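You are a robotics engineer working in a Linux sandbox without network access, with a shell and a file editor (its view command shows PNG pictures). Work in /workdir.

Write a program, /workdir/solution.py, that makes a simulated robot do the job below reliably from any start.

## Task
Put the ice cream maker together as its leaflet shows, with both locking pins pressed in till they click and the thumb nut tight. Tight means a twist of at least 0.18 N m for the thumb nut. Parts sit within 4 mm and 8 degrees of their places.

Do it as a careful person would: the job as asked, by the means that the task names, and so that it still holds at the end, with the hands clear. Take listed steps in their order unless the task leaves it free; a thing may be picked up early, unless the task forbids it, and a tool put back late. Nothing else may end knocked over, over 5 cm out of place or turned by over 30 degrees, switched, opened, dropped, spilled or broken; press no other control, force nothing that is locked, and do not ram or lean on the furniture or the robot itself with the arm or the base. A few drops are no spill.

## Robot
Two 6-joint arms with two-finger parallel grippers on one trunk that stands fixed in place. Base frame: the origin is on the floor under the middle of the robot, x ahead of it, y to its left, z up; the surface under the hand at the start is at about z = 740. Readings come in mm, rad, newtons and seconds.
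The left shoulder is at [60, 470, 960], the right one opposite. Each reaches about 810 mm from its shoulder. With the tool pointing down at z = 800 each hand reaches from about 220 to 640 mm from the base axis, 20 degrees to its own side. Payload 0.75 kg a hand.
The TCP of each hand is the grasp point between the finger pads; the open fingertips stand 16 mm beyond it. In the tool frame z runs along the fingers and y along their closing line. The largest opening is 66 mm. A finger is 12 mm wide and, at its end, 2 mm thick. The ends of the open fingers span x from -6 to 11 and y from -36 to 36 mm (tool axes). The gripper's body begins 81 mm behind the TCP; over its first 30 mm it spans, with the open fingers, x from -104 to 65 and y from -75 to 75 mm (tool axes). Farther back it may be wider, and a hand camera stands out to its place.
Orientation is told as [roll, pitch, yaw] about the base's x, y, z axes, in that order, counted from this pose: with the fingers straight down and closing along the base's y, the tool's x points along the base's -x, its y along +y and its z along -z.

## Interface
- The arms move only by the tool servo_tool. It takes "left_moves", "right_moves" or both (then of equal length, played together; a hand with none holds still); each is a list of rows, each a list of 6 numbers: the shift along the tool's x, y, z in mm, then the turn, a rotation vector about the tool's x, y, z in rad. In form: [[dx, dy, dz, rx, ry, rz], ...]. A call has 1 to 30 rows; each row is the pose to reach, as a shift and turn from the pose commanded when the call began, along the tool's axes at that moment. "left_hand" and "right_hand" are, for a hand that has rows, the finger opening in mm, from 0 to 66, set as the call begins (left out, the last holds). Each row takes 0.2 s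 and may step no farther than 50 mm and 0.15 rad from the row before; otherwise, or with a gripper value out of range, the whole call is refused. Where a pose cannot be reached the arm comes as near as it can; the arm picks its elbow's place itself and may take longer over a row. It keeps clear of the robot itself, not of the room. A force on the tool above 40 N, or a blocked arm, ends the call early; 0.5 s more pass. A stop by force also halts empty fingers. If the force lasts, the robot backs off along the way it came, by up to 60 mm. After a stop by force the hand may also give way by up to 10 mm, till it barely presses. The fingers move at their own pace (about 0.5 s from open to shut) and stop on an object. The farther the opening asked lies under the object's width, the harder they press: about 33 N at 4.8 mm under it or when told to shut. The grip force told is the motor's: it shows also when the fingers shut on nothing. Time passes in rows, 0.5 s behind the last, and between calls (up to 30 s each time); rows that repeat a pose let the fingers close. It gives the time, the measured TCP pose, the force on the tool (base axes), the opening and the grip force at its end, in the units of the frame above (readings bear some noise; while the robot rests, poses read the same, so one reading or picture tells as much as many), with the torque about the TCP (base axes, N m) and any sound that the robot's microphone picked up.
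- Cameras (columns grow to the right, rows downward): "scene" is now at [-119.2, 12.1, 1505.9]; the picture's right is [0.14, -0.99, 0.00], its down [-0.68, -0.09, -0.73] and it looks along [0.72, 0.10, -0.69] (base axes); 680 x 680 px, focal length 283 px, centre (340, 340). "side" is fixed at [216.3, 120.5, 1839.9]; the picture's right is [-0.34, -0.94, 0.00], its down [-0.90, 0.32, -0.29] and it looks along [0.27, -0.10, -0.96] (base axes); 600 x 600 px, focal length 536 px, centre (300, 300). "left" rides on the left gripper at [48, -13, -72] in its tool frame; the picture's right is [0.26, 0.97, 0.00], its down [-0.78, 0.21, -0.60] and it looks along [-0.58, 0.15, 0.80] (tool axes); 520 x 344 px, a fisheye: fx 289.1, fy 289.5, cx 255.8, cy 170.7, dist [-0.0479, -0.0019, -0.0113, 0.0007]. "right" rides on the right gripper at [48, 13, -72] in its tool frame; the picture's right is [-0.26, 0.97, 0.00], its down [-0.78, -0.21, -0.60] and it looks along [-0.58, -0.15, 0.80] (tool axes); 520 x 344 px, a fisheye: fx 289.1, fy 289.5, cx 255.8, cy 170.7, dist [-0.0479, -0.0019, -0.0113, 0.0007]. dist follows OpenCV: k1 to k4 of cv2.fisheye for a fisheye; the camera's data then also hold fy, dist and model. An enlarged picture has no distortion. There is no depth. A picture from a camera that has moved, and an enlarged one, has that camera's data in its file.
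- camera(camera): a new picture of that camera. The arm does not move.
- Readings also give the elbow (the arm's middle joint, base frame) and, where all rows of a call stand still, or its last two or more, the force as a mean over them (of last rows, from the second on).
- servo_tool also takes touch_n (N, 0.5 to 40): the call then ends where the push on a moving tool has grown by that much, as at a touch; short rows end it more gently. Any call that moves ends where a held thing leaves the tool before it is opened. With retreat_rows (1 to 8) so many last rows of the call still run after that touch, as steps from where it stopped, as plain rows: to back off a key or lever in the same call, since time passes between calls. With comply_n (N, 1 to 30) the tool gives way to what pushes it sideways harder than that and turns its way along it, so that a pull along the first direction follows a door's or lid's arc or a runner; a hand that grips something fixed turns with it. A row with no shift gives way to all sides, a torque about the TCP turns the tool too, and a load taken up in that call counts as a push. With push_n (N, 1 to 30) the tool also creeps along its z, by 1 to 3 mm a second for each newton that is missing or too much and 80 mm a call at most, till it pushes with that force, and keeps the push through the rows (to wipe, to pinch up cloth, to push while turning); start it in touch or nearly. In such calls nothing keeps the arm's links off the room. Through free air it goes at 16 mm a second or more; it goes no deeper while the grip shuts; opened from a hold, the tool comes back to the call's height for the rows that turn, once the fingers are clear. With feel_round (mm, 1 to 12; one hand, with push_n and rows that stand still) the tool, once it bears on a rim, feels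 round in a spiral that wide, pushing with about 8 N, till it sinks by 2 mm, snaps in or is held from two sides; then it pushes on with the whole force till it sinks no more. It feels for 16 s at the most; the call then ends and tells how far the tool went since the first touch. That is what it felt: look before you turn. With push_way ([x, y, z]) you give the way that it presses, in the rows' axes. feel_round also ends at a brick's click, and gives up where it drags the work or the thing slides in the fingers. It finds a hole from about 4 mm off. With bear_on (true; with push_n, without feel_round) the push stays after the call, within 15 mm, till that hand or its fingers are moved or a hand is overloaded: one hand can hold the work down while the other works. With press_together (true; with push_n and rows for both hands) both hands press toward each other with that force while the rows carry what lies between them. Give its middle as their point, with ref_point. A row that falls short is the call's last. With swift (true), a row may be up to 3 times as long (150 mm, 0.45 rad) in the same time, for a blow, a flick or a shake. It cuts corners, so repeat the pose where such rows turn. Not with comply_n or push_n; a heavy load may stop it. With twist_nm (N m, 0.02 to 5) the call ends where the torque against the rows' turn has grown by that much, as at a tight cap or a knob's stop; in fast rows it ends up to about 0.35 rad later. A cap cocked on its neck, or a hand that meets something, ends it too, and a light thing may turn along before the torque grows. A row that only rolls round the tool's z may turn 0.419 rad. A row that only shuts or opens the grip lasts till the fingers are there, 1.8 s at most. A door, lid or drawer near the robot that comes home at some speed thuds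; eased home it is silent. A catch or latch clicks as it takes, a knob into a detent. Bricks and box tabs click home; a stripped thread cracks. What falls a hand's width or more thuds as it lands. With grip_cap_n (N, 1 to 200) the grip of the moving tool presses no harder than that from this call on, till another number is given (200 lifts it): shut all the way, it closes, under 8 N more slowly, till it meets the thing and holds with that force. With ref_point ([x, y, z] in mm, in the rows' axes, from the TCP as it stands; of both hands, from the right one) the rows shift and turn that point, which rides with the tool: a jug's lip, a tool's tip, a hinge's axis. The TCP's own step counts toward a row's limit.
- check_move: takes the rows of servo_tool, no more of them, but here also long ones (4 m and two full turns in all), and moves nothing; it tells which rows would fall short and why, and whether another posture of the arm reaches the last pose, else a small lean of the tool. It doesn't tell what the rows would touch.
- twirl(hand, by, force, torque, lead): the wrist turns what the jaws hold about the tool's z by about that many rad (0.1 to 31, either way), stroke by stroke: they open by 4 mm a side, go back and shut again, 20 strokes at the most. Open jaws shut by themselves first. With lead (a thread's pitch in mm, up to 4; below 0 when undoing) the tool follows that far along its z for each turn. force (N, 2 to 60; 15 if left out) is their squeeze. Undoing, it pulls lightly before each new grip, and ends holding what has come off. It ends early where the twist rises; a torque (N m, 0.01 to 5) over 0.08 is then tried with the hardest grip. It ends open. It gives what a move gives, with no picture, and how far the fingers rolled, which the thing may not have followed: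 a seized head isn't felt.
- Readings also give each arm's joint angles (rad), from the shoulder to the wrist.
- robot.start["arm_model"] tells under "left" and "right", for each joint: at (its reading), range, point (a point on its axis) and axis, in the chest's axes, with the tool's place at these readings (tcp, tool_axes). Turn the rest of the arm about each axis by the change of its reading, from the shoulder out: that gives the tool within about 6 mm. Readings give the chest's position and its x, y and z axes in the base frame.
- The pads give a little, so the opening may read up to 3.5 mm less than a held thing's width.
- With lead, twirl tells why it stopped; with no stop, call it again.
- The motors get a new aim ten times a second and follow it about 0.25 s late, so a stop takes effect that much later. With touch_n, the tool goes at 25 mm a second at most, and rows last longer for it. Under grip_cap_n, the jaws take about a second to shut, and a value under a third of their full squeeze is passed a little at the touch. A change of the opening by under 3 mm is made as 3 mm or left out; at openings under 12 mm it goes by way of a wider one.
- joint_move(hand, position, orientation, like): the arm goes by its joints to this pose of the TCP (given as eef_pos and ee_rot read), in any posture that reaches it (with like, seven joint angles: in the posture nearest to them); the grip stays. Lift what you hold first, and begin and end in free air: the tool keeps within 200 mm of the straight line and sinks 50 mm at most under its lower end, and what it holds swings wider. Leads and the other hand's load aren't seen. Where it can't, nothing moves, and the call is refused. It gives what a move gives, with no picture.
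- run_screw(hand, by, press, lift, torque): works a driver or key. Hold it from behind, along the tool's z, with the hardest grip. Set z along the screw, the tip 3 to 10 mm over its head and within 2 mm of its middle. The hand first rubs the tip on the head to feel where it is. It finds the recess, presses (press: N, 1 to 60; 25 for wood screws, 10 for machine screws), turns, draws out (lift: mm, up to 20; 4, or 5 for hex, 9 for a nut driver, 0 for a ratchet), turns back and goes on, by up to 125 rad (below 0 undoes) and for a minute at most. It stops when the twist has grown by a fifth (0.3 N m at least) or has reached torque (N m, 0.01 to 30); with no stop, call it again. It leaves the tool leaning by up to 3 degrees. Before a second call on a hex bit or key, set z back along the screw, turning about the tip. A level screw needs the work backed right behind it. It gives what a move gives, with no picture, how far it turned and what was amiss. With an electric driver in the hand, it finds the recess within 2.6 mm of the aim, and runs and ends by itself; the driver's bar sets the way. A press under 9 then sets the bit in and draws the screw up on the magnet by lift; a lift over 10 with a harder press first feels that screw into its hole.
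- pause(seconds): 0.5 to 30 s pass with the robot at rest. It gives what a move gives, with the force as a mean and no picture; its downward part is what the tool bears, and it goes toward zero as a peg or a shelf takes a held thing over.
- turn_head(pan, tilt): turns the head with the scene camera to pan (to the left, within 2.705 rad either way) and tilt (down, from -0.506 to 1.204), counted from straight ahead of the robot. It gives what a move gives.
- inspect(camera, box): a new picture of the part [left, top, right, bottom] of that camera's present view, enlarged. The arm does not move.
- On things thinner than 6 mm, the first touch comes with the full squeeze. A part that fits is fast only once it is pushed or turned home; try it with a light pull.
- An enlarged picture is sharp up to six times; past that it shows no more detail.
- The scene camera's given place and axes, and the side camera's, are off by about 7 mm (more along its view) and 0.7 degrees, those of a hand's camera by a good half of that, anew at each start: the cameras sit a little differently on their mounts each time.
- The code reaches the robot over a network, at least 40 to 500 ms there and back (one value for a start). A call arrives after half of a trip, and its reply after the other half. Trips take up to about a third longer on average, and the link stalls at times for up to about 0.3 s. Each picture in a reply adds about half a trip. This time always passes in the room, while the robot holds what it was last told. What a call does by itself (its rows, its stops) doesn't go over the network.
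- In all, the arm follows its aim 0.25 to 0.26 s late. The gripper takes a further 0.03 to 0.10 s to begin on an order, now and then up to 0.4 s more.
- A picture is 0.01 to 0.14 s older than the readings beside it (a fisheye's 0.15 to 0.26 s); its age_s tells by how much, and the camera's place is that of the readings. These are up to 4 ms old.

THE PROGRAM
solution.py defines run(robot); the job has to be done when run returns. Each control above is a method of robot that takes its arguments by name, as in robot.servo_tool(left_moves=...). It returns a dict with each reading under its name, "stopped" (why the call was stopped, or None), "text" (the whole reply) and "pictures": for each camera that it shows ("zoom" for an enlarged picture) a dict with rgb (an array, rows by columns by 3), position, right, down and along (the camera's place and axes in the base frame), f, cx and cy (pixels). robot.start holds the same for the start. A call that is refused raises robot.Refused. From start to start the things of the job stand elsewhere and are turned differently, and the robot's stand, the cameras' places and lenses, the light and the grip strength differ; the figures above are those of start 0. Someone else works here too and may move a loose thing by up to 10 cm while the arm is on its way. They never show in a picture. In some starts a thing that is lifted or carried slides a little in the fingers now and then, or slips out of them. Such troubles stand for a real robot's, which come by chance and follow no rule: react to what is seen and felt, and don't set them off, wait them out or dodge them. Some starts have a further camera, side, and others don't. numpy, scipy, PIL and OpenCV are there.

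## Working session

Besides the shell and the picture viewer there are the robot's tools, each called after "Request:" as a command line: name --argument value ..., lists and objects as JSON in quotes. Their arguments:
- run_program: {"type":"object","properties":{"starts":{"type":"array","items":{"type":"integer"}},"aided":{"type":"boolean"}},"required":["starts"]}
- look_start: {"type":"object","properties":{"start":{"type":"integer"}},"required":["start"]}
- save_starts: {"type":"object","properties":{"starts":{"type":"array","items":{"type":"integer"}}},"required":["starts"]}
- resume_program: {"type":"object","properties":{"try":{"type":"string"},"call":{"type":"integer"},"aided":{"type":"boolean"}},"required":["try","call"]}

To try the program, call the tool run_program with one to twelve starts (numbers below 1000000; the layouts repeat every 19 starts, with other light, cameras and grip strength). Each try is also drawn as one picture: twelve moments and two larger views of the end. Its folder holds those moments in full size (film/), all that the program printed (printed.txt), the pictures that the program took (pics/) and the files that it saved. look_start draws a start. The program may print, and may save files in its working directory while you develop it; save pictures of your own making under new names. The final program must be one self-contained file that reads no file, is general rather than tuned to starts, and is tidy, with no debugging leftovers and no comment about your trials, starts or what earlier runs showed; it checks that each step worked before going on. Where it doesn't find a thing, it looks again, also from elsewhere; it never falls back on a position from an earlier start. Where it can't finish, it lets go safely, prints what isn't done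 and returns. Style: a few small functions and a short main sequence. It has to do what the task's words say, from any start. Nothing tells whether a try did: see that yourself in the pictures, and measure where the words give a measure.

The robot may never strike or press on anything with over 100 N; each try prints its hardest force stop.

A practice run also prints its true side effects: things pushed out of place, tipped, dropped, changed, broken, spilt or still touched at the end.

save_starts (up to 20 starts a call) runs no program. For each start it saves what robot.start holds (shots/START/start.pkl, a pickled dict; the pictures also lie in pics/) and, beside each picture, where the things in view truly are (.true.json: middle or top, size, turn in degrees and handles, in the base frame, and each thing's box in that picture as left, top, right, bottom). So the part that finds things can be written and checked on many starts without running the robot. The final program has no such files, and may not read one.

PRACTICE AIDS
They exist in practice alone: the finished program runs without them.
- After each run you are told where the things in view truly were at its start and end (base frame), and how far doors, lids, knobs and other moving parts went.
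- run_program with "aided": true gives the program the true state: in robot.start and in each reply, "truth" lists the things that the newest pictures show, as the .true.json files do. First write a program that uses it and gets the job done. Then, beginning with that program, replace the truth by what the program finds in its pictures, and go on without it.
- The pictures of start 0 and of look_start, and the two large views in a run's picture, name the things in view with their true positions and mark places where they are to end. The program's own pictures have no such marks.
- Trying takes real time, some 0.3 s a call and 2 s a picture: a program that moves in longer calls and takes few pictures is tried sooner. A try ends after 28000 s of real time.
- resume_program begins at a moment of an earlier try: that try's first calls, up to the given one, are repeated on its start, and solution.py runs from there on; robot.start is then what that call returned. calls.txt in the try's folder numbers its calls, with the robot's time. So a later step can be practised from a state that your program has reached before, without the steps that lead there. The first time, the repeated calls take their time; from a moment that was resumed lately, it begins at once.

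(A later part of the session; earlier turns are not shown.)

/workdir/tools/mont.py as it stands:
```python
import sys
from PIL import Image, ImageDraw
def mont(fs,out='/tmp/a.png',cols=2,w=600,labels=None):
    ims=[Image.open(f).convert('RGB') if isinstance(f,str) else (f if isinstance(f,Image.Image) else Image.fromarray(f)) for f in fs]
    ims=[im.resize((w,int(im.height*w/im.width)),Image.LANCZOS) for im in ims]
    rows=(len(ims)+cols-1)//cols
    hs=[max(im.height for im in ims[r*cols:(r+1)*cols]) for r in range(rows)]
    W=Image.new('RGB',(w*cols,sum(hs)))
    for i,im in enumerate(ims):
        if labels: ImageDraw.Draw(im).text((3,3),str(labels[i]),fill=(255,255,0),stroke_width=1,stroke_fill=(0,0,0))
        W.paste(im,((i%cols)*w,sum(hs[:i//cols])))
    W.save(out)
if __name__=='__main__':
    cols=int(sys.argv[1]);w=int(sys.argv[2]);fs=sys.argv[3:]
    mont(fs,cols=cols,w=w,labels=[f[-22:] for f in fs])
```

View /tmp/a.png

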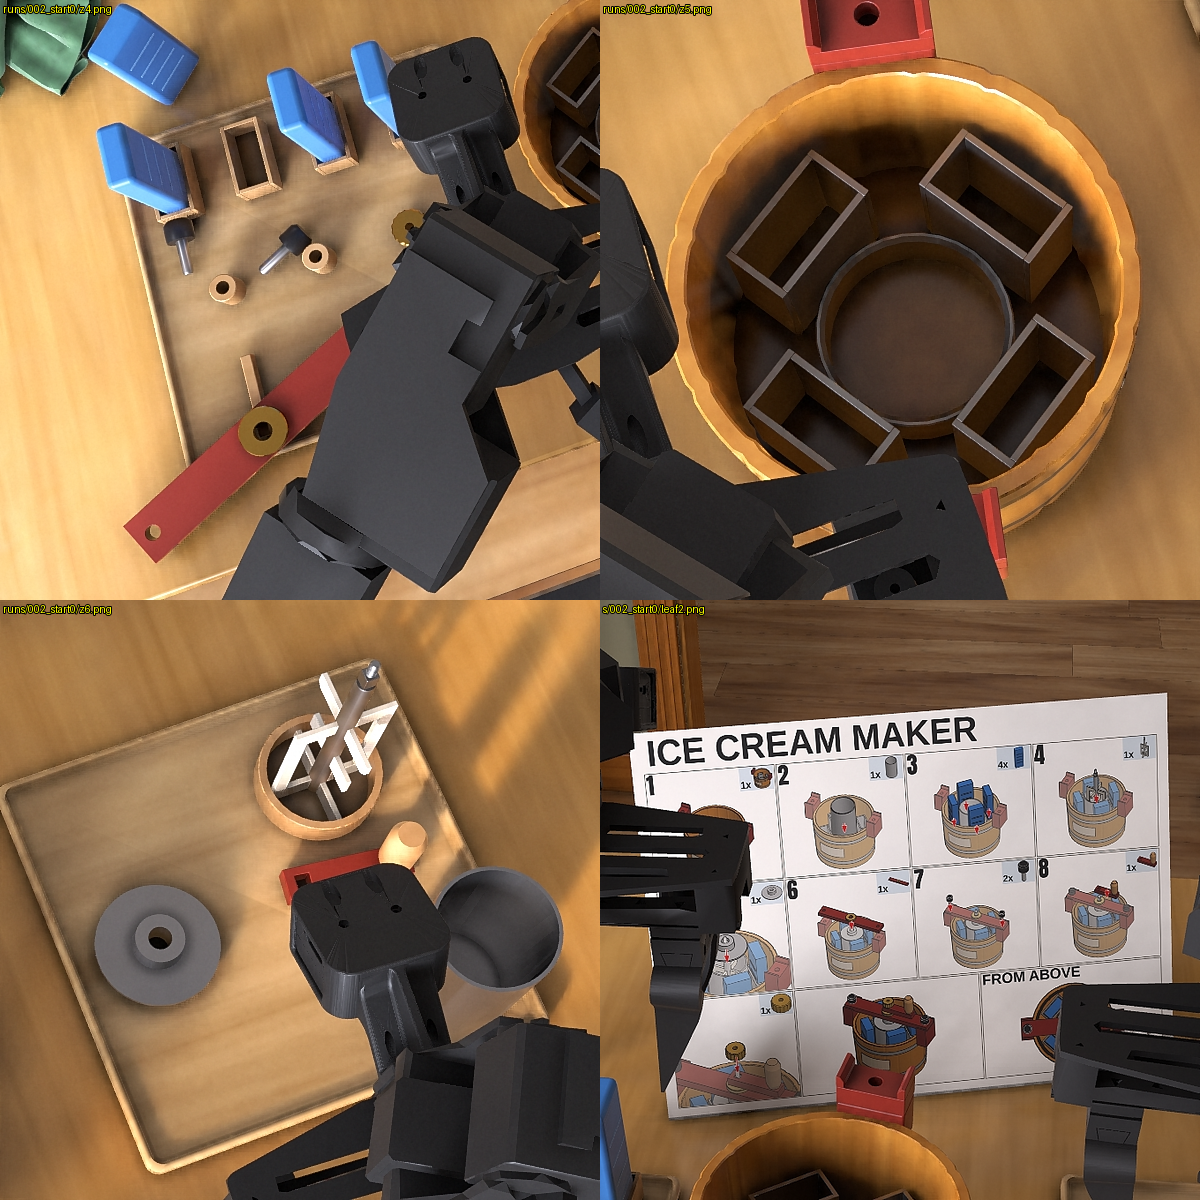

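```bash
cd /workdir; python3 - <<'EOF'
import sys; sys.path.insert(0,'tools')
from mont import mont
from PIL import Image
import pickle
ims=[]
for s in range(1,19):
    im=Image.open(f'shots/{s}/pics/000_scene.png')
    ims.append(im.crop((150,220,530,470)))
    st=pickle.load(open(f'shots/{s}/start.pkl','rb'))
    p=st['pictures']
    print(s,list(p),p['scene']['position'],p['scene']['f'],p['scene']['rgb'].shape,st['head pan, tilt'],st['left_eef_pos'],st['right_eef_pos'],st['chest position'],p['left']['f'],p['left']['rgb'].shape, p['side']['position'] if 'side' in p else '')
mont(ims,cols=3,w=480,labels=list(range(1,19)))
EOF
```

```text
1 ['scene', 'right', 'left', 'side'] [-133.6    6.8 1485.5] 312.9 (680, 680, 3) [0.091, 1.005] [329.5, 130.3, 998.7] [270.5, -104.3, 1059.3] [0.1, -0.1, 960.0] 289.1 (344, 520, 3) [ 495.8   49.3 1850.8]
2 ['scene', 'right', 'left', 'side'] [-127.8    4.5 1492. ] 304.4 (680, 680, 3) [0.056, 0.92] [367.5, 200.2, 1039.8] [325.8, -138.0, 1044.0] [-0.1, -0.1, 960.0] 289.1 (344, 520, 3) [ 507.   121.4 2158.6]
3 ['scene', 'right', 'left', 'side'] [-131.3   11.  1488.6] 344.8 (680, 680, 3) [0.143, 0.965] [332.1, 122.8, 999.0] [273.3, -95.2, 1071.5] [-0.0, -0.1, 960.0] 289.1 (344, 520, 3) [ 671.9  105.1 1910.1]
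4 ['scene', 'right', 'left', 'side'] [-127.1    7.6 1493.1] 289.3 (680, 680, 3) [0.094, 0.906] [319.1, 153.7, 1065.3] [315.1, -161.6, 1106.4] [-0.2, -0.1, 959.9] 289.1 (344, 520, 3) [  39.7   93.9 2177.1]
5 ['scene', 'right', 'left', 'side'] [-120.1    5.5 1503.2] 259.8 (680, 680, 3) [0.063, 0.787] [301.9, 186.0, 1100.6] [276.3, -88.3, 1060.6] [0.1, -0.1, 960.0] 289.1 (344, 520, 3) [ 272.1  414.9 1761.5]
6 ['scene', 'right', 'left', 'side'] [-128.8   10.9 1491.6] 327.9 (680, 680, 3) [0.138, 0.927] [329.8, 712.1, 986.5] [274.7, -91.8, 1074.5] [0.0, -0.1, 960.0] 289.1 (344, 520, 3) [ 376.4  185.  2001.2]
7 ['scene', 'right', 'left', 'side'] [-123.2   12.1 1499.4] 302.7 (680, 680, 3) [0.143, 0.831] [296.3, 194.6, 1112.9] [341.0, -93.6, 997.5] [0.1, -0.0, 960.1] 289.1 (344, 520, 3) [ 112.5  256.8 2139.8]
8 ['scene', 'right', 'left', 'side'] [-118.9  -15.9 1507.6] 293.1 (680, 680, 3) [-0.18, 0.737] [279.3, 78.0, 1060.8] [309.2, -172.4, 1058.7] [0.0, 0.0, 960.1] 289.1 (344, 520, 3) [  62.2  317.3 2113.7]
9 ['scene', 'right', 'left', 'side'] [-1.3240e+02 -3.0000e-01  1.4864e+03] 300.1 (680, 680, 3) [-0.003, 0.993] [333.9, 117.1, 997.5] [385.8, -243.0, 1027.2] [-0.1, -0.0, 960.0] 289.1 (344, 520, 3) [ 372.4  150.4 1839.3]
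10 ['scene', 'right', 'left', 'side'] [-133.4    8.2 1485.9] 302.2 (680, 680, 3) [0.11, 1.002] [261.1, 127.1, 1097.1] [310.0, -171.7, 1098.2] [0.0, -0.1, 960.0] 289.1 (344, 520, 3) [ 186.7  337.9 1807.6]
11 ['scene', 'right', 'left', 'side'] [-132.6    4.4 1486.4] 256.7 (680, 680, 3) [0.058, 0.995] [315.0, 162.4, 1067.3] [331.6, -123.9, 998.6] [-0.0, 0.0, 960.1] 289.1 (344, 520, 3) [ 308.2   91.6 1810.2]
12 ['scene', 'right', 'left', 'side'] [-119.     7.4 1505.4] 328.2 (680, 680, 3) [0.084, 0.761] [311.0, 170.1, 1052.6] [341.2, -93.2, 999.0] [0.2, 0.2, 960.0] 289.1 (344, 520, 3) [ 128.1  115.8 2137.2]
13 ['scene', 'right', 'left', 'side'] [-123.9   11.8 1498.3] 306.3 (680, 680, 3) [0.141, 0.843] [332.0, 124.8, 999.1] [268.6, -109.1, 1082.2] [-0.1, -0.1, 960.1] 289.1 (344, 520, 3) [ 175.7  304.4 1821.8]
14 ['scene', 'right', 'left', 'side'] [-127.3   -8.9 1493.1] 254.6 (680, 680, 3) [-0.112, 0.908] [333.0, 120.7, 999.1] [305.1, -179.7, 1066.1] [-0.1, 0.0, 960.0] 289.1 (344, 520, 3) [   2.5   88.9 2173.7]
15 ['scene', 'right', 'left', 'side'] [-125.    10.  1496.3] 269.6 (680, 680, 3) [0.12, 0.867] [332.4, 708.8, 986.6] [266.5, -114.5, 1090.8] [0.0, -0.1, 960.0] 289.1 (344, 520, 3) [  97.9  386.9 1861. ]
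16 ['scene', 'right', 'left', 'side'] [-119.     8.5 1505.6] 287.9 (680, 680, 3) [0.096, 0.759] [276.5, 88.5, 1080.2] [324.0, -143.1, 1020.1] [-0.1, 0.0, 960.0] 289.1 (344, 520, 3) [ 518.9   49.1 1811.9]
17 ['scene', 'right', 'left', 'side'] [-123.6   -1.8 1497.5] 262.2 (680, 680, 3) [-0.023, 0.853] [313.1, 166.4, 1063.9] [320.4, -150.7, 1039.8] [-0.1, 0.1, 960.1] 289.1 (344, 520, 3) [ 282.1  279.2 1796.6]
18 ['scene', 'right', 'left', 'side'] [-124.4    5.1 1496.6] 347.8 (680, 680, 3) [0.061, 0.864] [369.2, 196.1, 999.3] [372.6, -190.6, 1026.9] [0.0, -0.1, 960.1] 289.1 (344, 520, 3) [ 657.7  302.6 2107.1]
```

View /tmp/a.png

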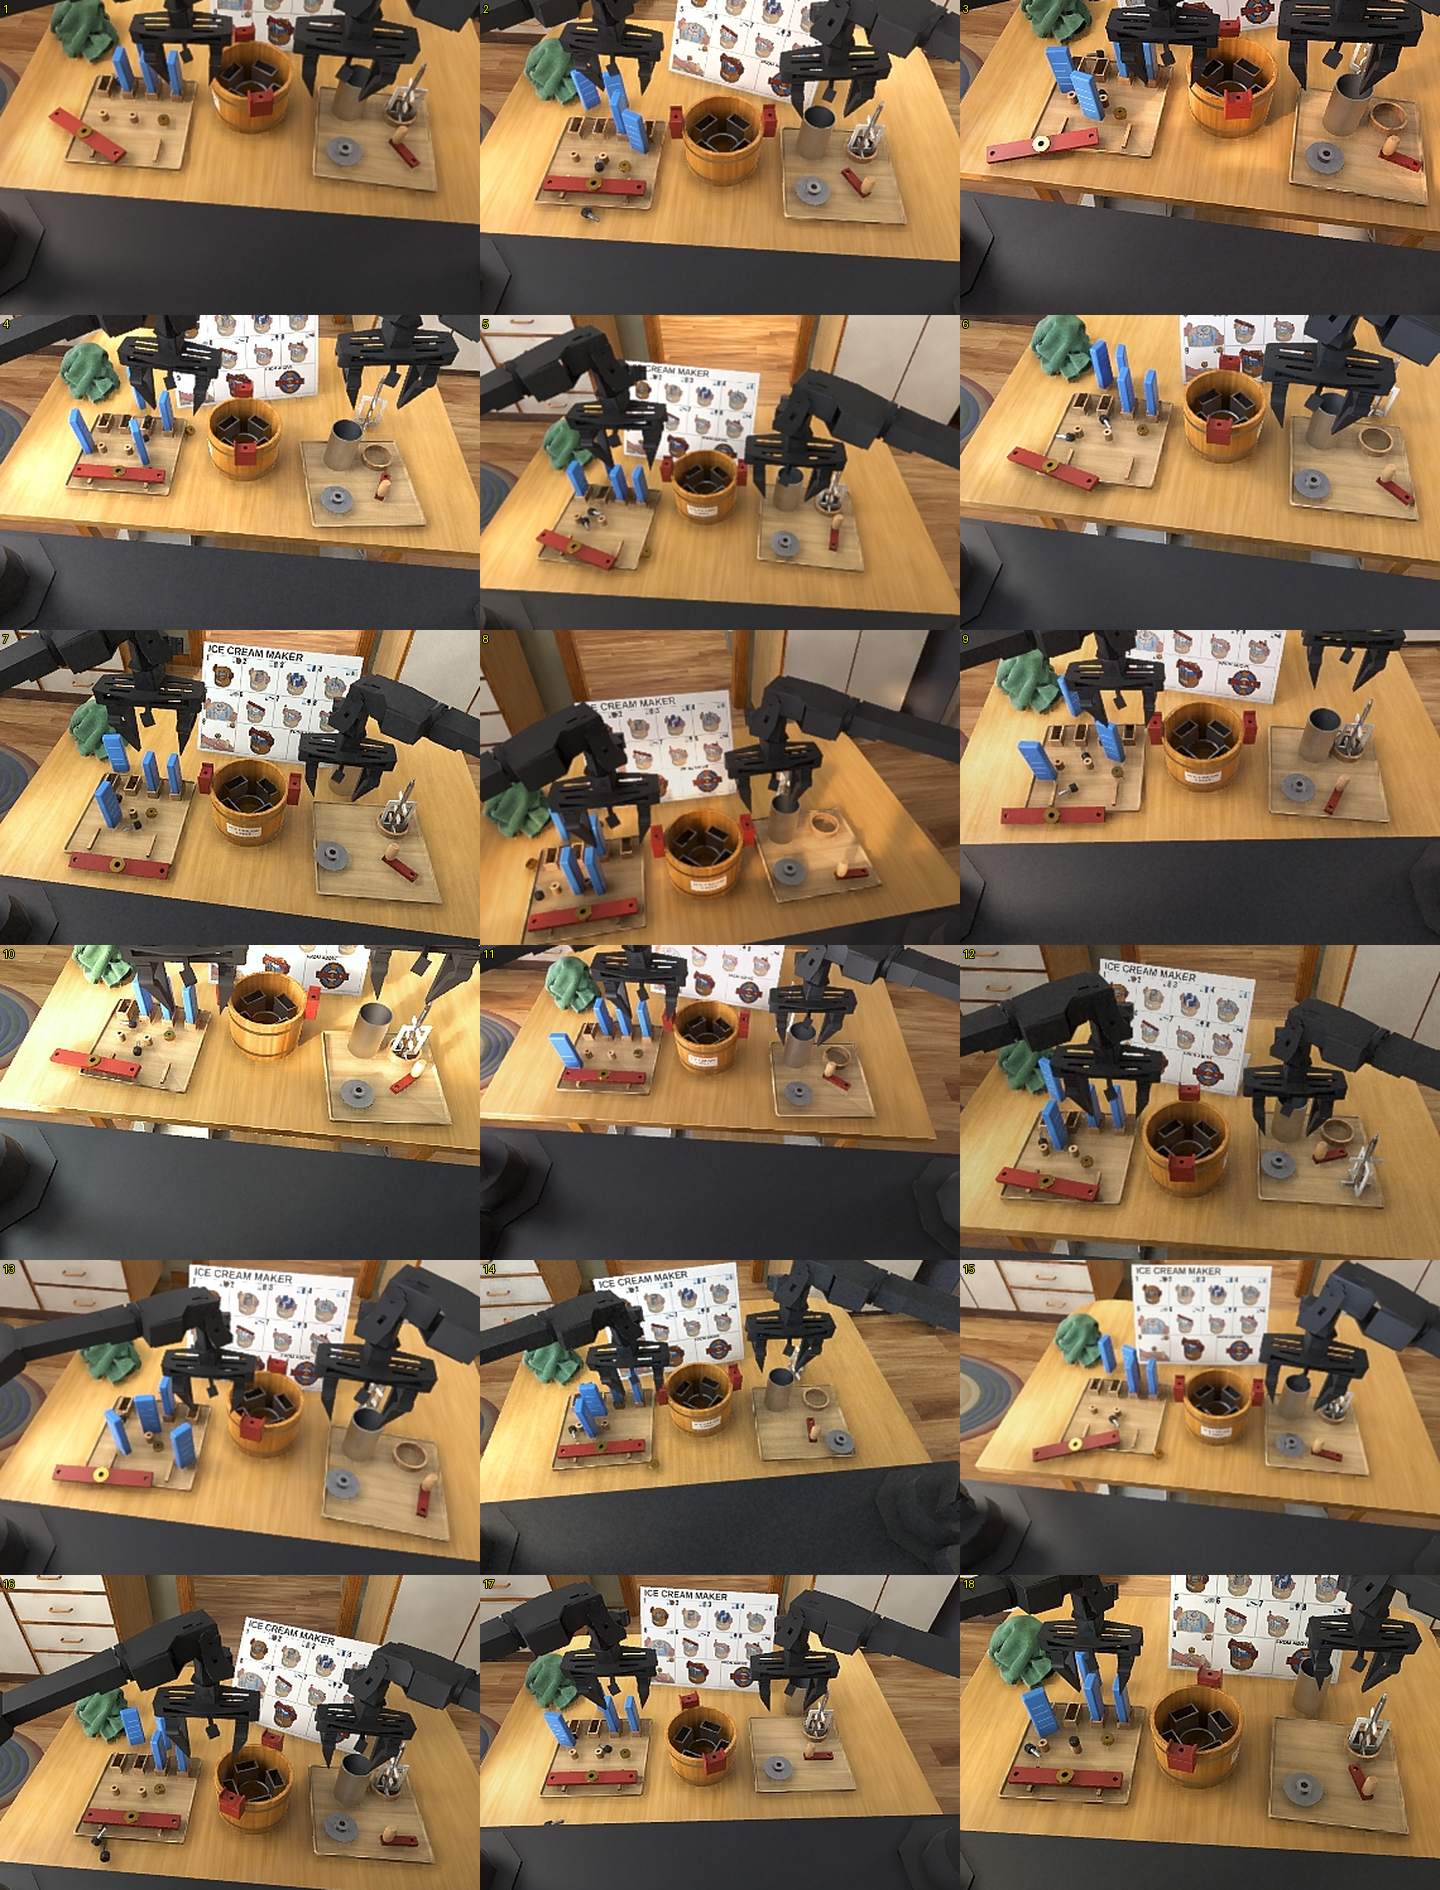

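```bash
cd /workdir; cat > solution.py <<'EOF'
import numpy as np, pickle, time
from scipy.spatial.transform import Rotation as Rot
R0=np.diag([-1.,1,-1])
LOG=[]
def pose(r,h):
    return np.array(r[h+"_eef_pos"]), Rot.from_euler("xyz",r[h+"_ee_rot"]).as_matrix()@R0
class Arm:
    def __init__(s,robot,h):
        s.r=robot;s.h=h;s.p,s.R=pose(robot.start,h)
    def go(s,p,R,hold=0,**kw):
        d=s.R.T@(np.array(p,float)-s.p); w=Rot.from_matrix(s.R.T@R).as_rotvec()
        n=max(1,int(np.ceil(max(np.linalg.norm(d)/40,np.linalg.norm(w)/.13))))
        rows=[[*map(float,d*k/n),*map(float,w*k/n)] for k in range(1,n+1)]
        rows+=[rows[-1]]*hold
        t=time.time()
        r=s.r.servo_tool(**{s.h+"_moves":rows},**kw)
        s.p,s.R=np.array(p,float),R
        pm,Rm=pose(r,s.h)
        LOG.append(("go",s.h,s.p,s.R,r))
        print(s.h,np.round(s.p),"err",np.round(pm-s.p,1),np.round(np.degrees(Rot.from_matrix(Rm@R.T).as_rotvec()),1),r[s.h+"_ft_force"],r["stopped"],list(r.get("pictures",{})),round(time.time()-t,2),r["clock"])
        return r
def ori(yaw,lean=0):
    return Rot.from_euler("z",yaw,degrees=True).as_matrix()@Rot.from_euler("y",-lean,degrees=True).as_matrix()@R0
def run(robot):
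    L=Arm(robot,"left");Rr=Arm(robot,"right")
    r=L.go(L.p,L.R); print(r["text"]); print({k:v for k,v in r.items() if k not in("text","pictures","truth")})
    Rr.go([250,-450,1050],ori(0))
    r=L.go([350,200,1000],ori(-45))
    t=time.time();r=robot.camera(camera="left");print(time.time()-t, r["text"],r.keys());LOG.append(("cam",r))
    for b in ([0,0,520,344],[100,50,420,300],[220,140,306,200],[200,100,300,300]):
        t=time.time();r=robot.inspect(camera="left",box=b);LOG.append(("zoom",b,r))
        z=r["pictures"]["zoom"];print(time.time()-t,r["text"],z["rgb"].shape,{k:v for k,v in z.items() if k!="rgb"})
    for dx in (1,1,1,1,1,1,1,1,-1,-1,-1,-1,-1,-1,-1,-1):
        L.go(L.p+[dx,0,0],L.R)
    for dx in (2,2,2,2,2,2,-2,-2,-2,-2,-2,-2,-2,-2):
        L.go(L.p+[0,0,dx],L.R)
    r=robot.pause(seconds=2);print(pose(r,"left")[0])
    print(robot.check_move(left_moves=[[-200,0,0,0,0,0],[-300,0,0,0,0,0]]))
    pickle.dump(LOG,open("log.pkl","wb"))
EOF
```

```text
(no output)
```

Request:
run_program --starts '[0]'

```text
start 0: the program ran to its end; ended at 36 s after 40 calls; force stops 0; side effects: none; picture: runs/003_start0/film.png
truly, at the start (base frame, mm): ice cream tub middle [461.0, 93.0, 818.0], turned -11.0 degrees; ice pack middle [542.0, 445.0, 808.0], turned 0.0 degrees; ice pack middle [629.0, 429.0, 802.0], turned -45.0 degrees; ice pack middle [541.0, 325.0, 808.0], turned 0.0 degrees; ice pack middle [541.0, 265.0, 808.0], turned 0.0 degrees; cream can middle [413.0, -277.0, 803.0], turned 59.0 degrees; dasher middle [560.0, -255.0, 831.0], turned -89.0 degrees; cream can lid middle [492.0, -122.0, 757.0], turned 22.0 degrees; cross bar middle [345.0, 423.0, 764.0], turned 114.0 degrees; hand crank middle [496.0, -248.0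, 775.0], turned -96.0 degrees; locking pin middle [466.0, 381.0, 757.0], turned 26.0 degrees; locking pin middle [494.0, 451.0, 756.0], turned 90.0 degrees; thumb nut middle [451.0, 286.0, 754.0], turned 180.0 degrees; cream can tray middle [494.0, -196.0, 753.0], turned -89.0 degrees; ice pack tray middle [457.0, 356.0, 755.0], turned -90.0 degrees
truly, at the end (base frame, mm): ice cream tub middle [461.0, 93.0, 818.0], turned -11.0 degrees; ice pack middle [542.0, 445.0, 808.0], turned 0.0 degrees; ice pack middle [629.0, 429.0, 802.0], turned -45.0 degrees; ice pack middle [541.0, 325.0, 808.0], turned 0.0 degrees; ice pack middle [541.0, 265.0, 808.0], turned 0.0 degrees; cream can middle [413.0, -277.0, 803.0], turned 59.0 degrees; dasher middle [560.0, -255.0, 831.0], turned -89.0 degrees; cream can lid middle [492.0, -122.0, 757.0], turned 22.0 degrees; cross bar middle [345.0, 423.0, 764.0], turned 114.0 degrees; hand crank middle [496.0, -248.0, 775.0], turned -96.0 degrees; locking pin middle [466.0, 381.0, 757.0], turned 26.0 degrees; locking pin middle [494.0, 451.0, 756.0], turned 90.0 degrees; thumb nut middle [451.0, 286.0, 754.0], turned 180.0 degrees; ice pack tray middle [457.0, 356.0, 755.0], turned -90.0 degrees
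eft [ 357.  200. 1000.] err [-2.   1.4  1.8] [-0.3 -0.1 -0.1] [-6.3, 6.7, -1.0] None [] 1.15 14.8
left [ 356.  200. 1000.] err [-0.9  1.3  1.8] [-0.3 -0.1 -0.1] [-1.8, 3.7, 0.7] None [] 1.35 15.6
left [ 355.  200. 1000.] err [-0.1  1.1  1.8] [-0.4 -0.2 -0.1] [-0.1, 0.3, 1.7] None [] 1.29 16.5
left [ 354.  200. 1000.] err [0.4 0.3 1.8] [-0.2 -0.2 -0.1] [0.0, 1.0, 1.7] None [] 1.4 17.3
left [ 353.  200. 1000.] err [1.1 0.1 1.7] [-0.2 -0.2 -0.1] [3.0, -1.4, 2.4] None [] 1.19 18.2
left [ 352.  200. 1000.] err [1.9 0.3 1.2] [-0.2 -0.2 -0.1] [5.9, -4.9, 4.3] None [] 1.08 19.0
left [ 351.  200. 1000.] err [ 2.  -0.4  0.7] [-0.2 -0.1 -0.1] [6.2, -4.6, 4.4] None [] 1.23 19.9
left [ 350.  200. 1000.] err [ 1.6  0.2 -1.2] [-0.1  0.1  0. ] [7.0, -6.3, 3.7] None [] 1.23 20.7
left [ 350.  200. 1002.] err [ 1.3  0.1 -3.3] [-0.   0.2  0. ] [3.0, -1.0, -2.1] None [] 1.14 21.6
left [ 350.  200. 1004.] err [ 0.6  0.1 -5.1] [0.1 0.3 0. ] [-1.1, 2.5, -4.0] None [] 1.49 22.4
left [ 350.  200. 1006.] err [-0.4  1.2 -6.7] [0.4 0.6 0. ] [-3.3, 3.3, -5.8] None [] 1.09 23.3
left [ 350.  200. 1008.] err [-0.3  1.  -7. ] [0.4 0.6 0. ] [-3.3, 3.9, -5.8] None [] 1.16 24.2
left [ 350.  200. 1010.] err [-0.7  1.4 -8. ] [ 0.5  0.6 -0. ] [-4.5, 3.6, -7.3] None [] 1.07 25.0
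left [ 350.  200. 1012.] err [-0.1  0.9 -8.3] [ 0.5  0.6 -0.1] [-3.1, 2.6, -6.7] None [] 0.8 25.9
left [ 350.  200. 1010.] err [ 0.   0.8 -5.9] [ 0.4  0.6 -0.1] [-1.0, 1.4, -3.8] None [] 0.74 26.7
left [ 350.  200. 1008.] err [-0.2  0.6 -3.9] [ 0.3  0.5 -0.1] [1.3, -1.8, 0.5] None [] 1.24 27.6
left [ 350.  200. 1006.] err [ 0.8 -0.3 -2.1] [ 0.1  0.3 -0.1] [6.7, -5.8, 3.2] None [] 1.16 28.5
left [ 350.  200. 1004.] err [ 1.2 -0.6 -0.6] [ 0.   0.2 -0.1] [7.4, -6.2, 4.6] None [] 1.38 29.3
left [ 350.  200. 1002.] err [ 0.6 -0.3 -1.1] [ 0.   0.2 -0.1] [7.2, -6.4, 5.4] None [] 1.65 30.2
left [ 350.  200. 1000.] err [ 0.9 -0.1 -0.6] [-0.1  0.1 -0.1] [5.8, -6.2, 4.9] None [] 1.51 31.0
left [350. 200. 998.] err [ 1.  -0.4  0.6] [-0.1  0.  -0.1] [4.9, -5.9, 4.6] None [] 1.57 31.9
left [350. 200. 996.] err [ 0.8 -0.3  1.1] [-0.2 -0.  -0.1] [6.0, -5.3, 4.2] None [] 1.16 32.8
[350.6 199.9 996.6]
{'stopped': None, 'text': 'left hand would fall short: row 1, 2 (row 1: the arm is stretched; short by 39.0 mm and 0.0 rad; no clear posture reaches the last pose from here)', 'left hand would fall short': 'row 1, 2 (row 1: the arm is stretched; short by 39.0 mm and 0.0 rad; no clear posture reaches the last pose from here)', 'pictures': {}}
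```

```bash
cd /workdir; head -c 4500 runs/003_start0/printed.txt; ls runs/003_start0/pics; d=runs/003_start0/pics; python3 tools/mont.py 2 600 $d/*_left.png $d/*zoom.png
```

```text
left [ 307.  177. 1122.] err [-0.1  0.   0.1] [0. 0. 0.] [-0.1, -0.2, -0.5] None [] 2.02 1.3
clock: 1.3
left_eef_pos: [306.7, 177.4, 1121.8]
left_ee_rot: [0.007, 0.005, 0.0]
left_ft_force: [-0.1, -0.2, -0.5]
left_mean force: [-0.53, 0.17, -1.04]
left_ft_torque: [-0.01, -0.09, 0.03]
left_gripper_width: 66.1
left_grip_force: 0.1
left_joint angles: [0.871, 0.112, 0.0, 1.223, 0.0, 1.815, 0.869]
left_elbow: [120.0, 399.0, 1251.0]
right_eef_pos: [273.5, -96.5, 1080.8]
right_ee_rot: [-0.009, 0.007, -0.002]
right_ft_force: [-1.4, -1.8, -1.2]
right_mean force: [-0.67, -0.33, -0.18]
right_ft_torque: [0.05, -0.11, -0.05]
right_gripper_width: 66.1
right_grip_force: 0.1
right_joint angles: [1.051, 0.265, 0.0, 1.15, 0.003, 1.738, 1.051]
right_elbow: [128.1, -352.0, 1234.1]
left joints allow a turn about the tool's z of: [3.84, -2.094]
chest position: [-0.1, -0.1, 959.9]
chest axes: [[1.0, 0.0, 0.0], [0.0, 1.0, 0.0], [0.0, 0.0, 1.0]]
head pan, tilt: [0.136, 0.756]
{'stopped': None, 'clock': 1.3, 'left_eef_pos': [306.7, 177.4, 1121.8], 'left_ee_rot': [0.007, 0.005, 0.0], 'left_ft_force': [-0.1, -0.2, -0.5], 'left_mean force': [-0.53, 0.17, -1.04], 'left_ft_torque': [-0.01, -0.09, 0.03], 'left_gripper_width': 66.1, 'left_grip_force': 0.1, 'left_joint angles': [0.871, 0.112, 0.0, 1.223, 0.0, 1.815, 0.869], 'left_elbow': [120.0, 399.0, 1251.0], 'right_eef_pos': [273.5, -96.5, 1080.8], 'right_ee_rot': [-0.009, 0.007, -0.002], 'right_ft_force': [-1.4, -1.8, -1.2], 'right_mean force': [-0.67, -0.33, -0.18], 'right_ft_torque': [0.05, -0.11, -0.05], 'right_gripper_width': 66.1, 'right_grip_force': 0.1, 'right_joint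 angles': [1.051, 0.265, 0.0, 1.15, 0.003, 1.738, 1.051], 'right_elbow': [128.1, -352.0, 1234.1], "left joints allow a turn about the tool's z of": [3.84, -2.094], 'chest position': [-0.1, -0.1, 959.9], 'chest axes': [[1.0, 0.0, 0.0], [0.0, 1.0, 0.0], [0.0, 0.0, 1.0]], 'head pan, tilt': [0.136, 0.756]}
right [ 250. -450. 1050.] err [ 3.7  2.  -1.6] [0.7 0.2 0.2] [9.5, 0.7, 3.6] None [] 3.3 3.8
left [ 350.  200. 1000.] err [-1.1 -0.9  8.6] [-0.6 -0.5  0.5] [1.3, -3.0, 5.4] None [] 2.69 5.8
1.4805774688720703 taken dict_keys(['stopped', 'text', 'taken', 'pictures'])
1.2587416172027588 0.42 times; it has an f, cx and cy of its own (520, 520, 3) {'position': array([ 305.2,  224.2, 1079.7]), 'right': array([ 0.4962,  0.8682, -0.0062]), 'down': array([ 0.6917, -0.3911,  0.607 ]), 'along': array([ 0.5246, -0.3056, -0.7947]), 'f': 121.3, 'cx': 259.8, 'cy': 259.8, 'age_s': 0.211}
1.2061548233032227 1.29 times; it has an f, cx and cy of its own (520, 520, 3) {'position': array([ 305.2,  224.2, 1079.6]), 'right': array([ 0.4962,  0.8682, -0.0061]), 'down': array([ 0.6918, -0.3912,  0.6069]), 'along': array([ 0.5245, -0.3054, -0.7948]), 'f': 372.1, 'cx': 250.6, 'cy': 251.3, 'age_s': 0.219}
1.1511321067810059 5.96 times; it has an f, cx and cy of its own (520, 520, 3) {'position': array([ 305.2,  224.2, 1079.5]), 'right': array([ 0.4962,  0.8682, -0.006 ]), 'down': array([ 0.6919, -0.3912,  0.6067]), 'along': array([ 0.5244, -0.3053, -0.7949]), 'f': 1723.3, 'cx': 215.6, 'cy': 263.9, 'age_s': 0.194}
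1.1194095611572266 2.41 times; it has an f, cx and cy of its own (520, 520, 3) {'position': array([ 305.2,  224.3, 1079.4]), 'right': array([ 0.4961,  0.8682, -0.006 ]), 'down': array([ 0.692 , -0.3913,  0.6066]), 'along': array([ 0.5243, -0.3052, -0.795 ]), 'f': 696.8, 'cx': 275.7, 'cy': 176.7, 'age_s': 0.225}
left [ 351.  200. 1000.] err [-1.8 -0.5  6.6] [-0.6 -0.4  0.4] [-0.1, -0.8, 3.7] None [] 1.41 7.9
left [ 352.  200. 1000.] err [-1.4 -0.3  5.2] [-0.6 -0.4  0. ] [-1.3, 0.6, 3.1] None [] 1.34 8.8
left [ 353.  200. 1000.] err [-2.   0.   4.5] [-0.5 -0.3  0. ] [-5.2, 4.0, 0.0] None [] 1.32 9.6
left [ 354.  200. 1000.] err [-2.6  0.2  4.3] [-0.5 -0.4 -0.1] [-5.1, 4.0, -0.3] None [] 1.3 10.4
left [ 355.  200. 1000.] err [-2.8  0.7  3.5] [-0.4 -0.3 -0.1] [-7.3, 5.6, -0.9] None [] 1.33 11.3
left [ 356.  200. 1000.] err [-3.2  0.8  2.3] [-0.3 -0.1 -0.1] [-9.1, 7.5, -3.8] None [] 1.56 12.2
left [ 357.  200. 1000.] err [-3.3  1.1  1.7] [-0.3 -0.1 -0.1] [-9.8, 8.0, -4.6] None [] 1.17 13.0
left [ 358.  200. 1000.] err [-3.3  1.5  1.7] [-0.3 -0.1 -0.1] [-10.0, 7.9, -3.7] None [] 1.13 13.9
left [ 357.  200. 1000.] err [-2.   1.4  1.8] [-0.3 -0.1 -0.1] [-6.3, 6.7, -1.0] None [] 1.15 14.8
left [ 356.  200. 1000.] err [-0.9  1.3  1.8] [-0.3 -0.1 -0.1] [-1.8, 3.7, 0.7] None [] 1.35 15.6
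left [ 355.  200. 1000.] err [-0.1  1.1  1.8] [-0.4 -0.2 -0.1] [-0.1, 0.3,000_left.json
000_left.png
000_right.json
000_right.png
000_scene.json
000_scene.png
000_side.json
000_side.png
005_left.json
005_left.png
006_zoom.json
006_zoom.png
007_zoom.json
007_zoom.png
008_zoom.json
008_zoom.png
009_zoom.json
009_zoom.png
```

View /tmp/a.png

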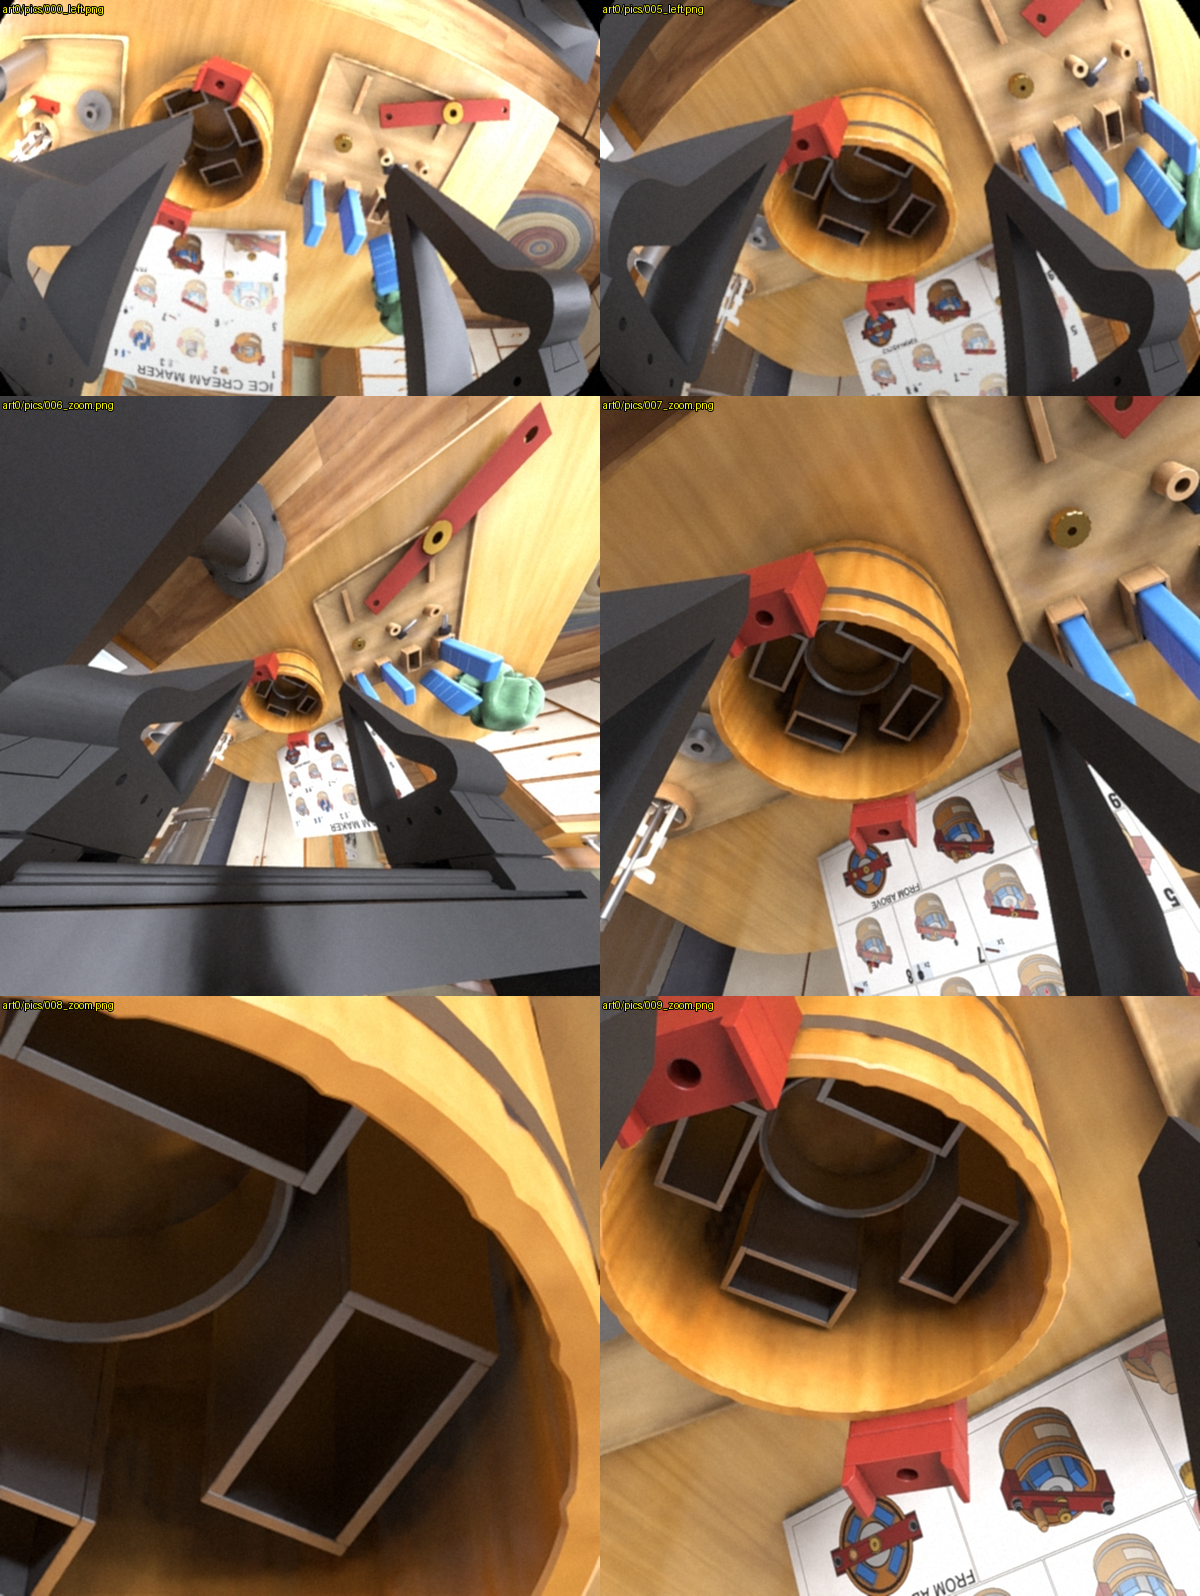

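```bash
cd /workdir; cat > tools/base.py <<'EOF'
import numpy as np, pickle, time, cv2
from scipy.spatial.transform import Rotation as Rot
R0=np.diag([-1.,1,-1])
SIDE={"left":-1,"right":1}
L1,L2,L3,BEND=305.85,300.0,199.8,0.19596
LO=np.array([-3.05,-1.81,0.2,-3.05,-1.83,-3.05]);HI=np.array([3.05,1.22,3.1,3.05,2.19,3.05])
def rx(a): c,s=np.cos(a),np.sin(a); return np.array([[1,0,0],[0,c,-s],[0,s,c]])
def ry(a): c,s=np.cos(a),np.sin(a); return np.array([[c,0,s],[0,1,0],[-s,0,c]])
def rz(a): c,s=np.cos(a),np.sin(a); return np.array([[c,-s,0],[s,c,0],[0,0,1]])
def shoulder(h): return np.array([60,-470.*SIDE[h],960])
def fk(h,q):
    A=rz(q[0]);e=shoulder(h)+A@ry(q[1]+BEND)[:,2]*L1
    F=A@ry(q[1]+q[2]);w=e+F[:,2]*L2
    R=F@rz(q[3])@ry(q[4])@rz(q[5])
    return w+R[:,2]*L3,R
def ik(h,p,R):
    w=np.array(p)-R[:,2]*L3-shoulder(h);d=np.linalg.norm(w)
    c=(d*d-L1*L1-L2*L2)/(2*L1*L2)
    if abs(c)>1: return None
    g=np.arccos(c);q0=np.arctan2(w[1],w[0])
    u=np.arctan2(np.hypot(w[0],w[1]),w[2])-np.arctan2(L2*np.sin(g),L1+L2*c)
    M=(rz(q0)@ry(u+g)).T@R
    q=np.array([q0,u-BEND,g+BEND,np.arctan2(M[1,2],M[0,2]),np.arccos(np.clip(M[2,2],-1,1)),np.arctan2(M[2,1],-M[2,0])])
    return q if np.all(q>LO) and np.all(q<HI) else None
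def joints(r,h):
    a=np.array(r[h+"_joint angles"]);s=SIDE[h]
    return np.array([s*a[0],a[1],a[3],s*a[4],a[5],s*a[6]])
def pose(r,h):
    return np.array(r[h+"_eef_pos"]), Rot.from_euler("xyz",r[h+"_ee_rot"]).as_matrix()@R0
def ori(yaw,lean=0,az=None):
    az=yaw if az is None else az
    y,l,a=np.radians([yaw,lean,az])
    return rz(a)@ry(-l)@rz(y-a)@R0
LOG=[]
class Arm:
    def __init__(s,robot,h):
        s.r=robot;s.h=h;s.p,s.R=pose(robot.start,h);s.last=robot.start
    def go(s,p,R,hold=0,step=45,quiet=False,**kw):
        p=np.array(p,float)
        d=s.R.T@(p-s.p); w=Rot.from_matrix(s.R.T@R).as_rotvec()
        n=max(1,int(np.ceil(max(np.linalg.norm(d)/step,np.linalg.norm(w)/.14))))
        rows=[[*map(float,d*k/n),*map(float,w*k/n)] for k in range(1,n+1)]
        rows+=[rows[-1]]*hold
        t=time.time()
        r=s.r.servo_tool(**{s.h+"_moves":rows},**kw)
        s.p,s.R=p,R;s.last=r
        pm,Rm=pose(r,s.h)
        LOG.append(("go",s.h,s.p,s.R,r))
        if not quiet or r["stopped"]: print(s.h,np.round(s.p),"err",np.round(pm-s.p,1),np.round(np.degrees(Rot.from_matrix(Rm@R.T).as_rotvec()),1),r[s.h+"_ft_force"],r[s.h+"_gripper_width"],r["stopped"],r["clock"])
        return r
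DIST=np.array([-0.0479,-0.0019,-0.0113,0.0007])
def cam_of(h,p,R):
    s=SIDE[h];al=np.array([-.5755,-.1527*s,.8035]);rt=np.array([-.2565*s,.9665,0]);al/=np.linalg.norm(al);rt-=al*(al@rt);rt/=np.linalg.norm(rt)
    return p+R@[48,13*s,-72],R@np.array([rt,np.cross(al,rt),al]).T
def fish(X):
    r=np.hypot(X[0],X[1]);t=np.arctan2(r,X[2]);td=t*(1+sum(k*t**(2*i+2) for i,k in enumerate(DIST)))
    return np.array([255.8,170.7])+289.3*td*X[:2]/max(r,1e-9)
def box_at(h,r,pt,half):
    c,C=cam_of(h,*pose(r,h));X=C.T@(np.array(pt)-c);u=fish(X);k=max(43,half/np.linalg.norm(X)*289)
    u=np.clip(u,[k,min(k,172)],[520-k,344-min(k,172)])
    return [int(u[0]-k),int(max(0,u[1]-k)),int(u[0]+k),int(min(344,u[1]+k))]
def shot(robot,cam,box,tag="",arm=None):
    r=robot.inspect(camera=cam,box=box);LOG.append(("zoom",cam,tag,r,arm.last if arm else None));return r["pictures"]["zoom"]
def save(robot): pickle.dump((robot.start,LOG),open("log.pkl","wb"))
EOF
cat > exp1.py <<'EOF'
def view_pose(h,pt,yaw,lean,dist,zmin):
    for dl in (0,8,16,24,32):
        R=ori(yaw,lean+dl);c,C=cam_of(h,np.zeros(3),R)
        d=C@np.array([0,-.25,1]);d/=np.linalg.norm(d)
        p=np.array(pt)-d*dist-c
        if p[2]<zmin: p=p-d*(zmin-p[2])/-d[2]
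        q=ik(h,p,R)
        if q is not None and q[2]>0.45 and p[0]<600 and p[0]>230 and abs(q[3])<1.2: return p,R
def plan():
    T={"left":[("tub",[461,93,830],130,[-110,-80,-50,-20,10,40,-140,80]),("bar",[345,423,764],125,[-90,-30,40,90,-140,140]),("pins",[478,410,757],65,[-90,-40,10,60,110,-130]),("nut",[451,286,754],30,[-100,-40,20,80]),("packs",[541,325,808],100,[-70,-20,30,70])],
       "right":[("tub",[461,93,830],130,[20,45,70,95]),("lid",[492,-122,757],55,[-30,20,70,120]),("crank",[496,-248,775],55,[-90,-30,30,90,140]),("dasher",[560,-255,831],105,[-70,-30,10,50,90]),("can",[413,-277,803],80,[-100,-40,20,80,140])]}
    rng=np.random.default_rng(0);out={}
    for h in T:
        out[h]=[];flip=False
        for name,pt,half,yaws in T[h]:
            for yaw in sorted(yaws,reverse=flip):
                v=view_pose(h,pt,yaw,rng.uniform(-15,15),260,965 if h=="right" or name=="tub" else 935)
                if v: out[h].append((name,pt,half,yaw,*v))
            flip=not flip
    return out
def run(robot):
    A={h:Arm(robot,h) for h in SIDE}
    A["right"].go([280,-520,1080],ori(0));A["left"].go([280,600,1080],ori(0))
    for b in ([210,240,370,400],[330,240,490,400],[190,320,310,440],[290,310,400,420],[380,320,500,440],[290,240,420,340],[180,220,520,480]):
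        shot(robot,"scene",b,"scene")
    P=plan()
    for h in P:
        a=A[h]
        for name,pt,half,yaw,p,R in P[h]:
            if np.linalg.norm(Rot.from_matrix(a.R.T@R).as_rotvec())>1.7:
                a.go((a.p+p)/2+[0,0,30],ori(0),quiet=True)
            r=a.go(p,R,hold=3)
            shot(robot,h,[90,10,430,280],"wide "+name,a)
            shot(robot,h,box_at(h,r,pt,half+15),name,a)
        a.go([280,-600*SIDE[h],1080],ori(0))
    save(robot)
EOF
cat tools/base.py exp1.py > solution.py
python3 - <<'EOF'
exec(open('solution.py').read())
s=pickle.load(open('shots/0/start.pkl','rb'))
for h in SIDE:
    q=joints(s,h);p,R=fk(h,q);print(p,pose(s,h)[0],np.round(ik(h,*pose(s,h))-q,4))
    P=s['pictures'][h];pp,RR=pose(s,h);print(RR.T@(P['position']-pp),np.round(RR.T@np.array([P['right'],P['down'],P['along']]).T,4).T.tolist())
P=plan()
for h in P:
    print(h,len(P[h]))
    print([(v[0],v[3],np.round(v[4]).astype(int).tolist()) for v in P[h]])
EOF
```

```text
[ 306.49962807  177.22432868 1121.75321908] [ 306.8  177.4 1121.7] [ 0.0005  0.0003 -0.0002  0.0007  0.0001 -0.0013]
[ 48.16290099 -13.59243805 -72.55701618] [[0.2561, 0.9666, 0.0005], [-0.776, 0.2059, -0.5961], [-0.5763, 0.1523, 0.8029]]
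[ 273.305956    -96.48409774 1080.69061779] [ 273.6  -96.7 1080.8] [ 0.0006  0.0004 -0.0009 -0.0031  0.0012  0.0024]
[ 48.29050358  12.70521796 -72.70360858] [[-0.2552, 0.9669, -0.0002], [-0.7769, -0.2052, -0.5952], [-0.5755, -0.1518, 0.8036]]
left 26
[('tub', -140, [499, 141, 994]), ('tub', -110, [459, 123, 1003]), ('tub', -80, [443, 121, 1002]), ('tub', -50, [433, 107, 1003]), ('tub', -20, [386, 107, 988]), ('tub', 10, [381, 66, 984]), ('bar', 140, [394, 398, 935]), ('bar', 90, [360, 326, 935]), ('bar', 40, [290, 359, 935]), ('bar', -30, [336, 414, 939]), ('bar', -90, [331, 511, 935]), ('bar', -140, [342, 436, 939]), ('pins', -130, [517, 478, 935]), ('pins', -90, [465, 430, 935]), ('pins', -40, [397, 458, 935]), ('pins', 10, [425, 387, 935]), ('pins', 60, [473, 376, 935]), ('pins', 110, [506, 373, 935]), ('nut', 80, [463, 277, 935]), ('nut', 20, [441, 268, 935]), ('nut', -40, [387, 321, 935]), ('nut', -100, [449, 357, 935]), ('packs', -70, [509, 375, 973]), ('packs', -20, [501, 326, 979]), ('packs', 30, [469, 269, 958]), ('packs', 70, [522, 237, 959])]
right 22
[('tub', 20, [357, 68, 969]), ('tub', 45, [379, 28, 971]), ('tub', 70, [420, 16, 982]), ('tub', 95, [458, -12, 970]), ('lid', 120, [489, -149, 965]), ('lid', 70, [444, -203, 965]), ('lid', 20, [423, -129, 965]), ('lid', -30, [464, -87, 965]), ('crank', -90, [511, -193, 965]), ('crank', -30, [414, -181, 965]), ('crank', 30, [392, -289, 965]), ('crank', 90, [482, -289, 965]), ('crank', 140, [536, -301, 965]), ('dasher', 90, [547, -287, 1003]), ('dasher', 50, [514, -290, 997]), ('dasher', 10, [525, -249, 1003]), ('dasher', -30, [533, -225, 1002]), ('can', -100, [429, -256, 976]), ('can', -40, [376, -230, 968]), ('can', 20, [399, -269, 978]), ('can', 80, [386, -353, 965]), ('can', 140, [462, -335, 965])]
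```

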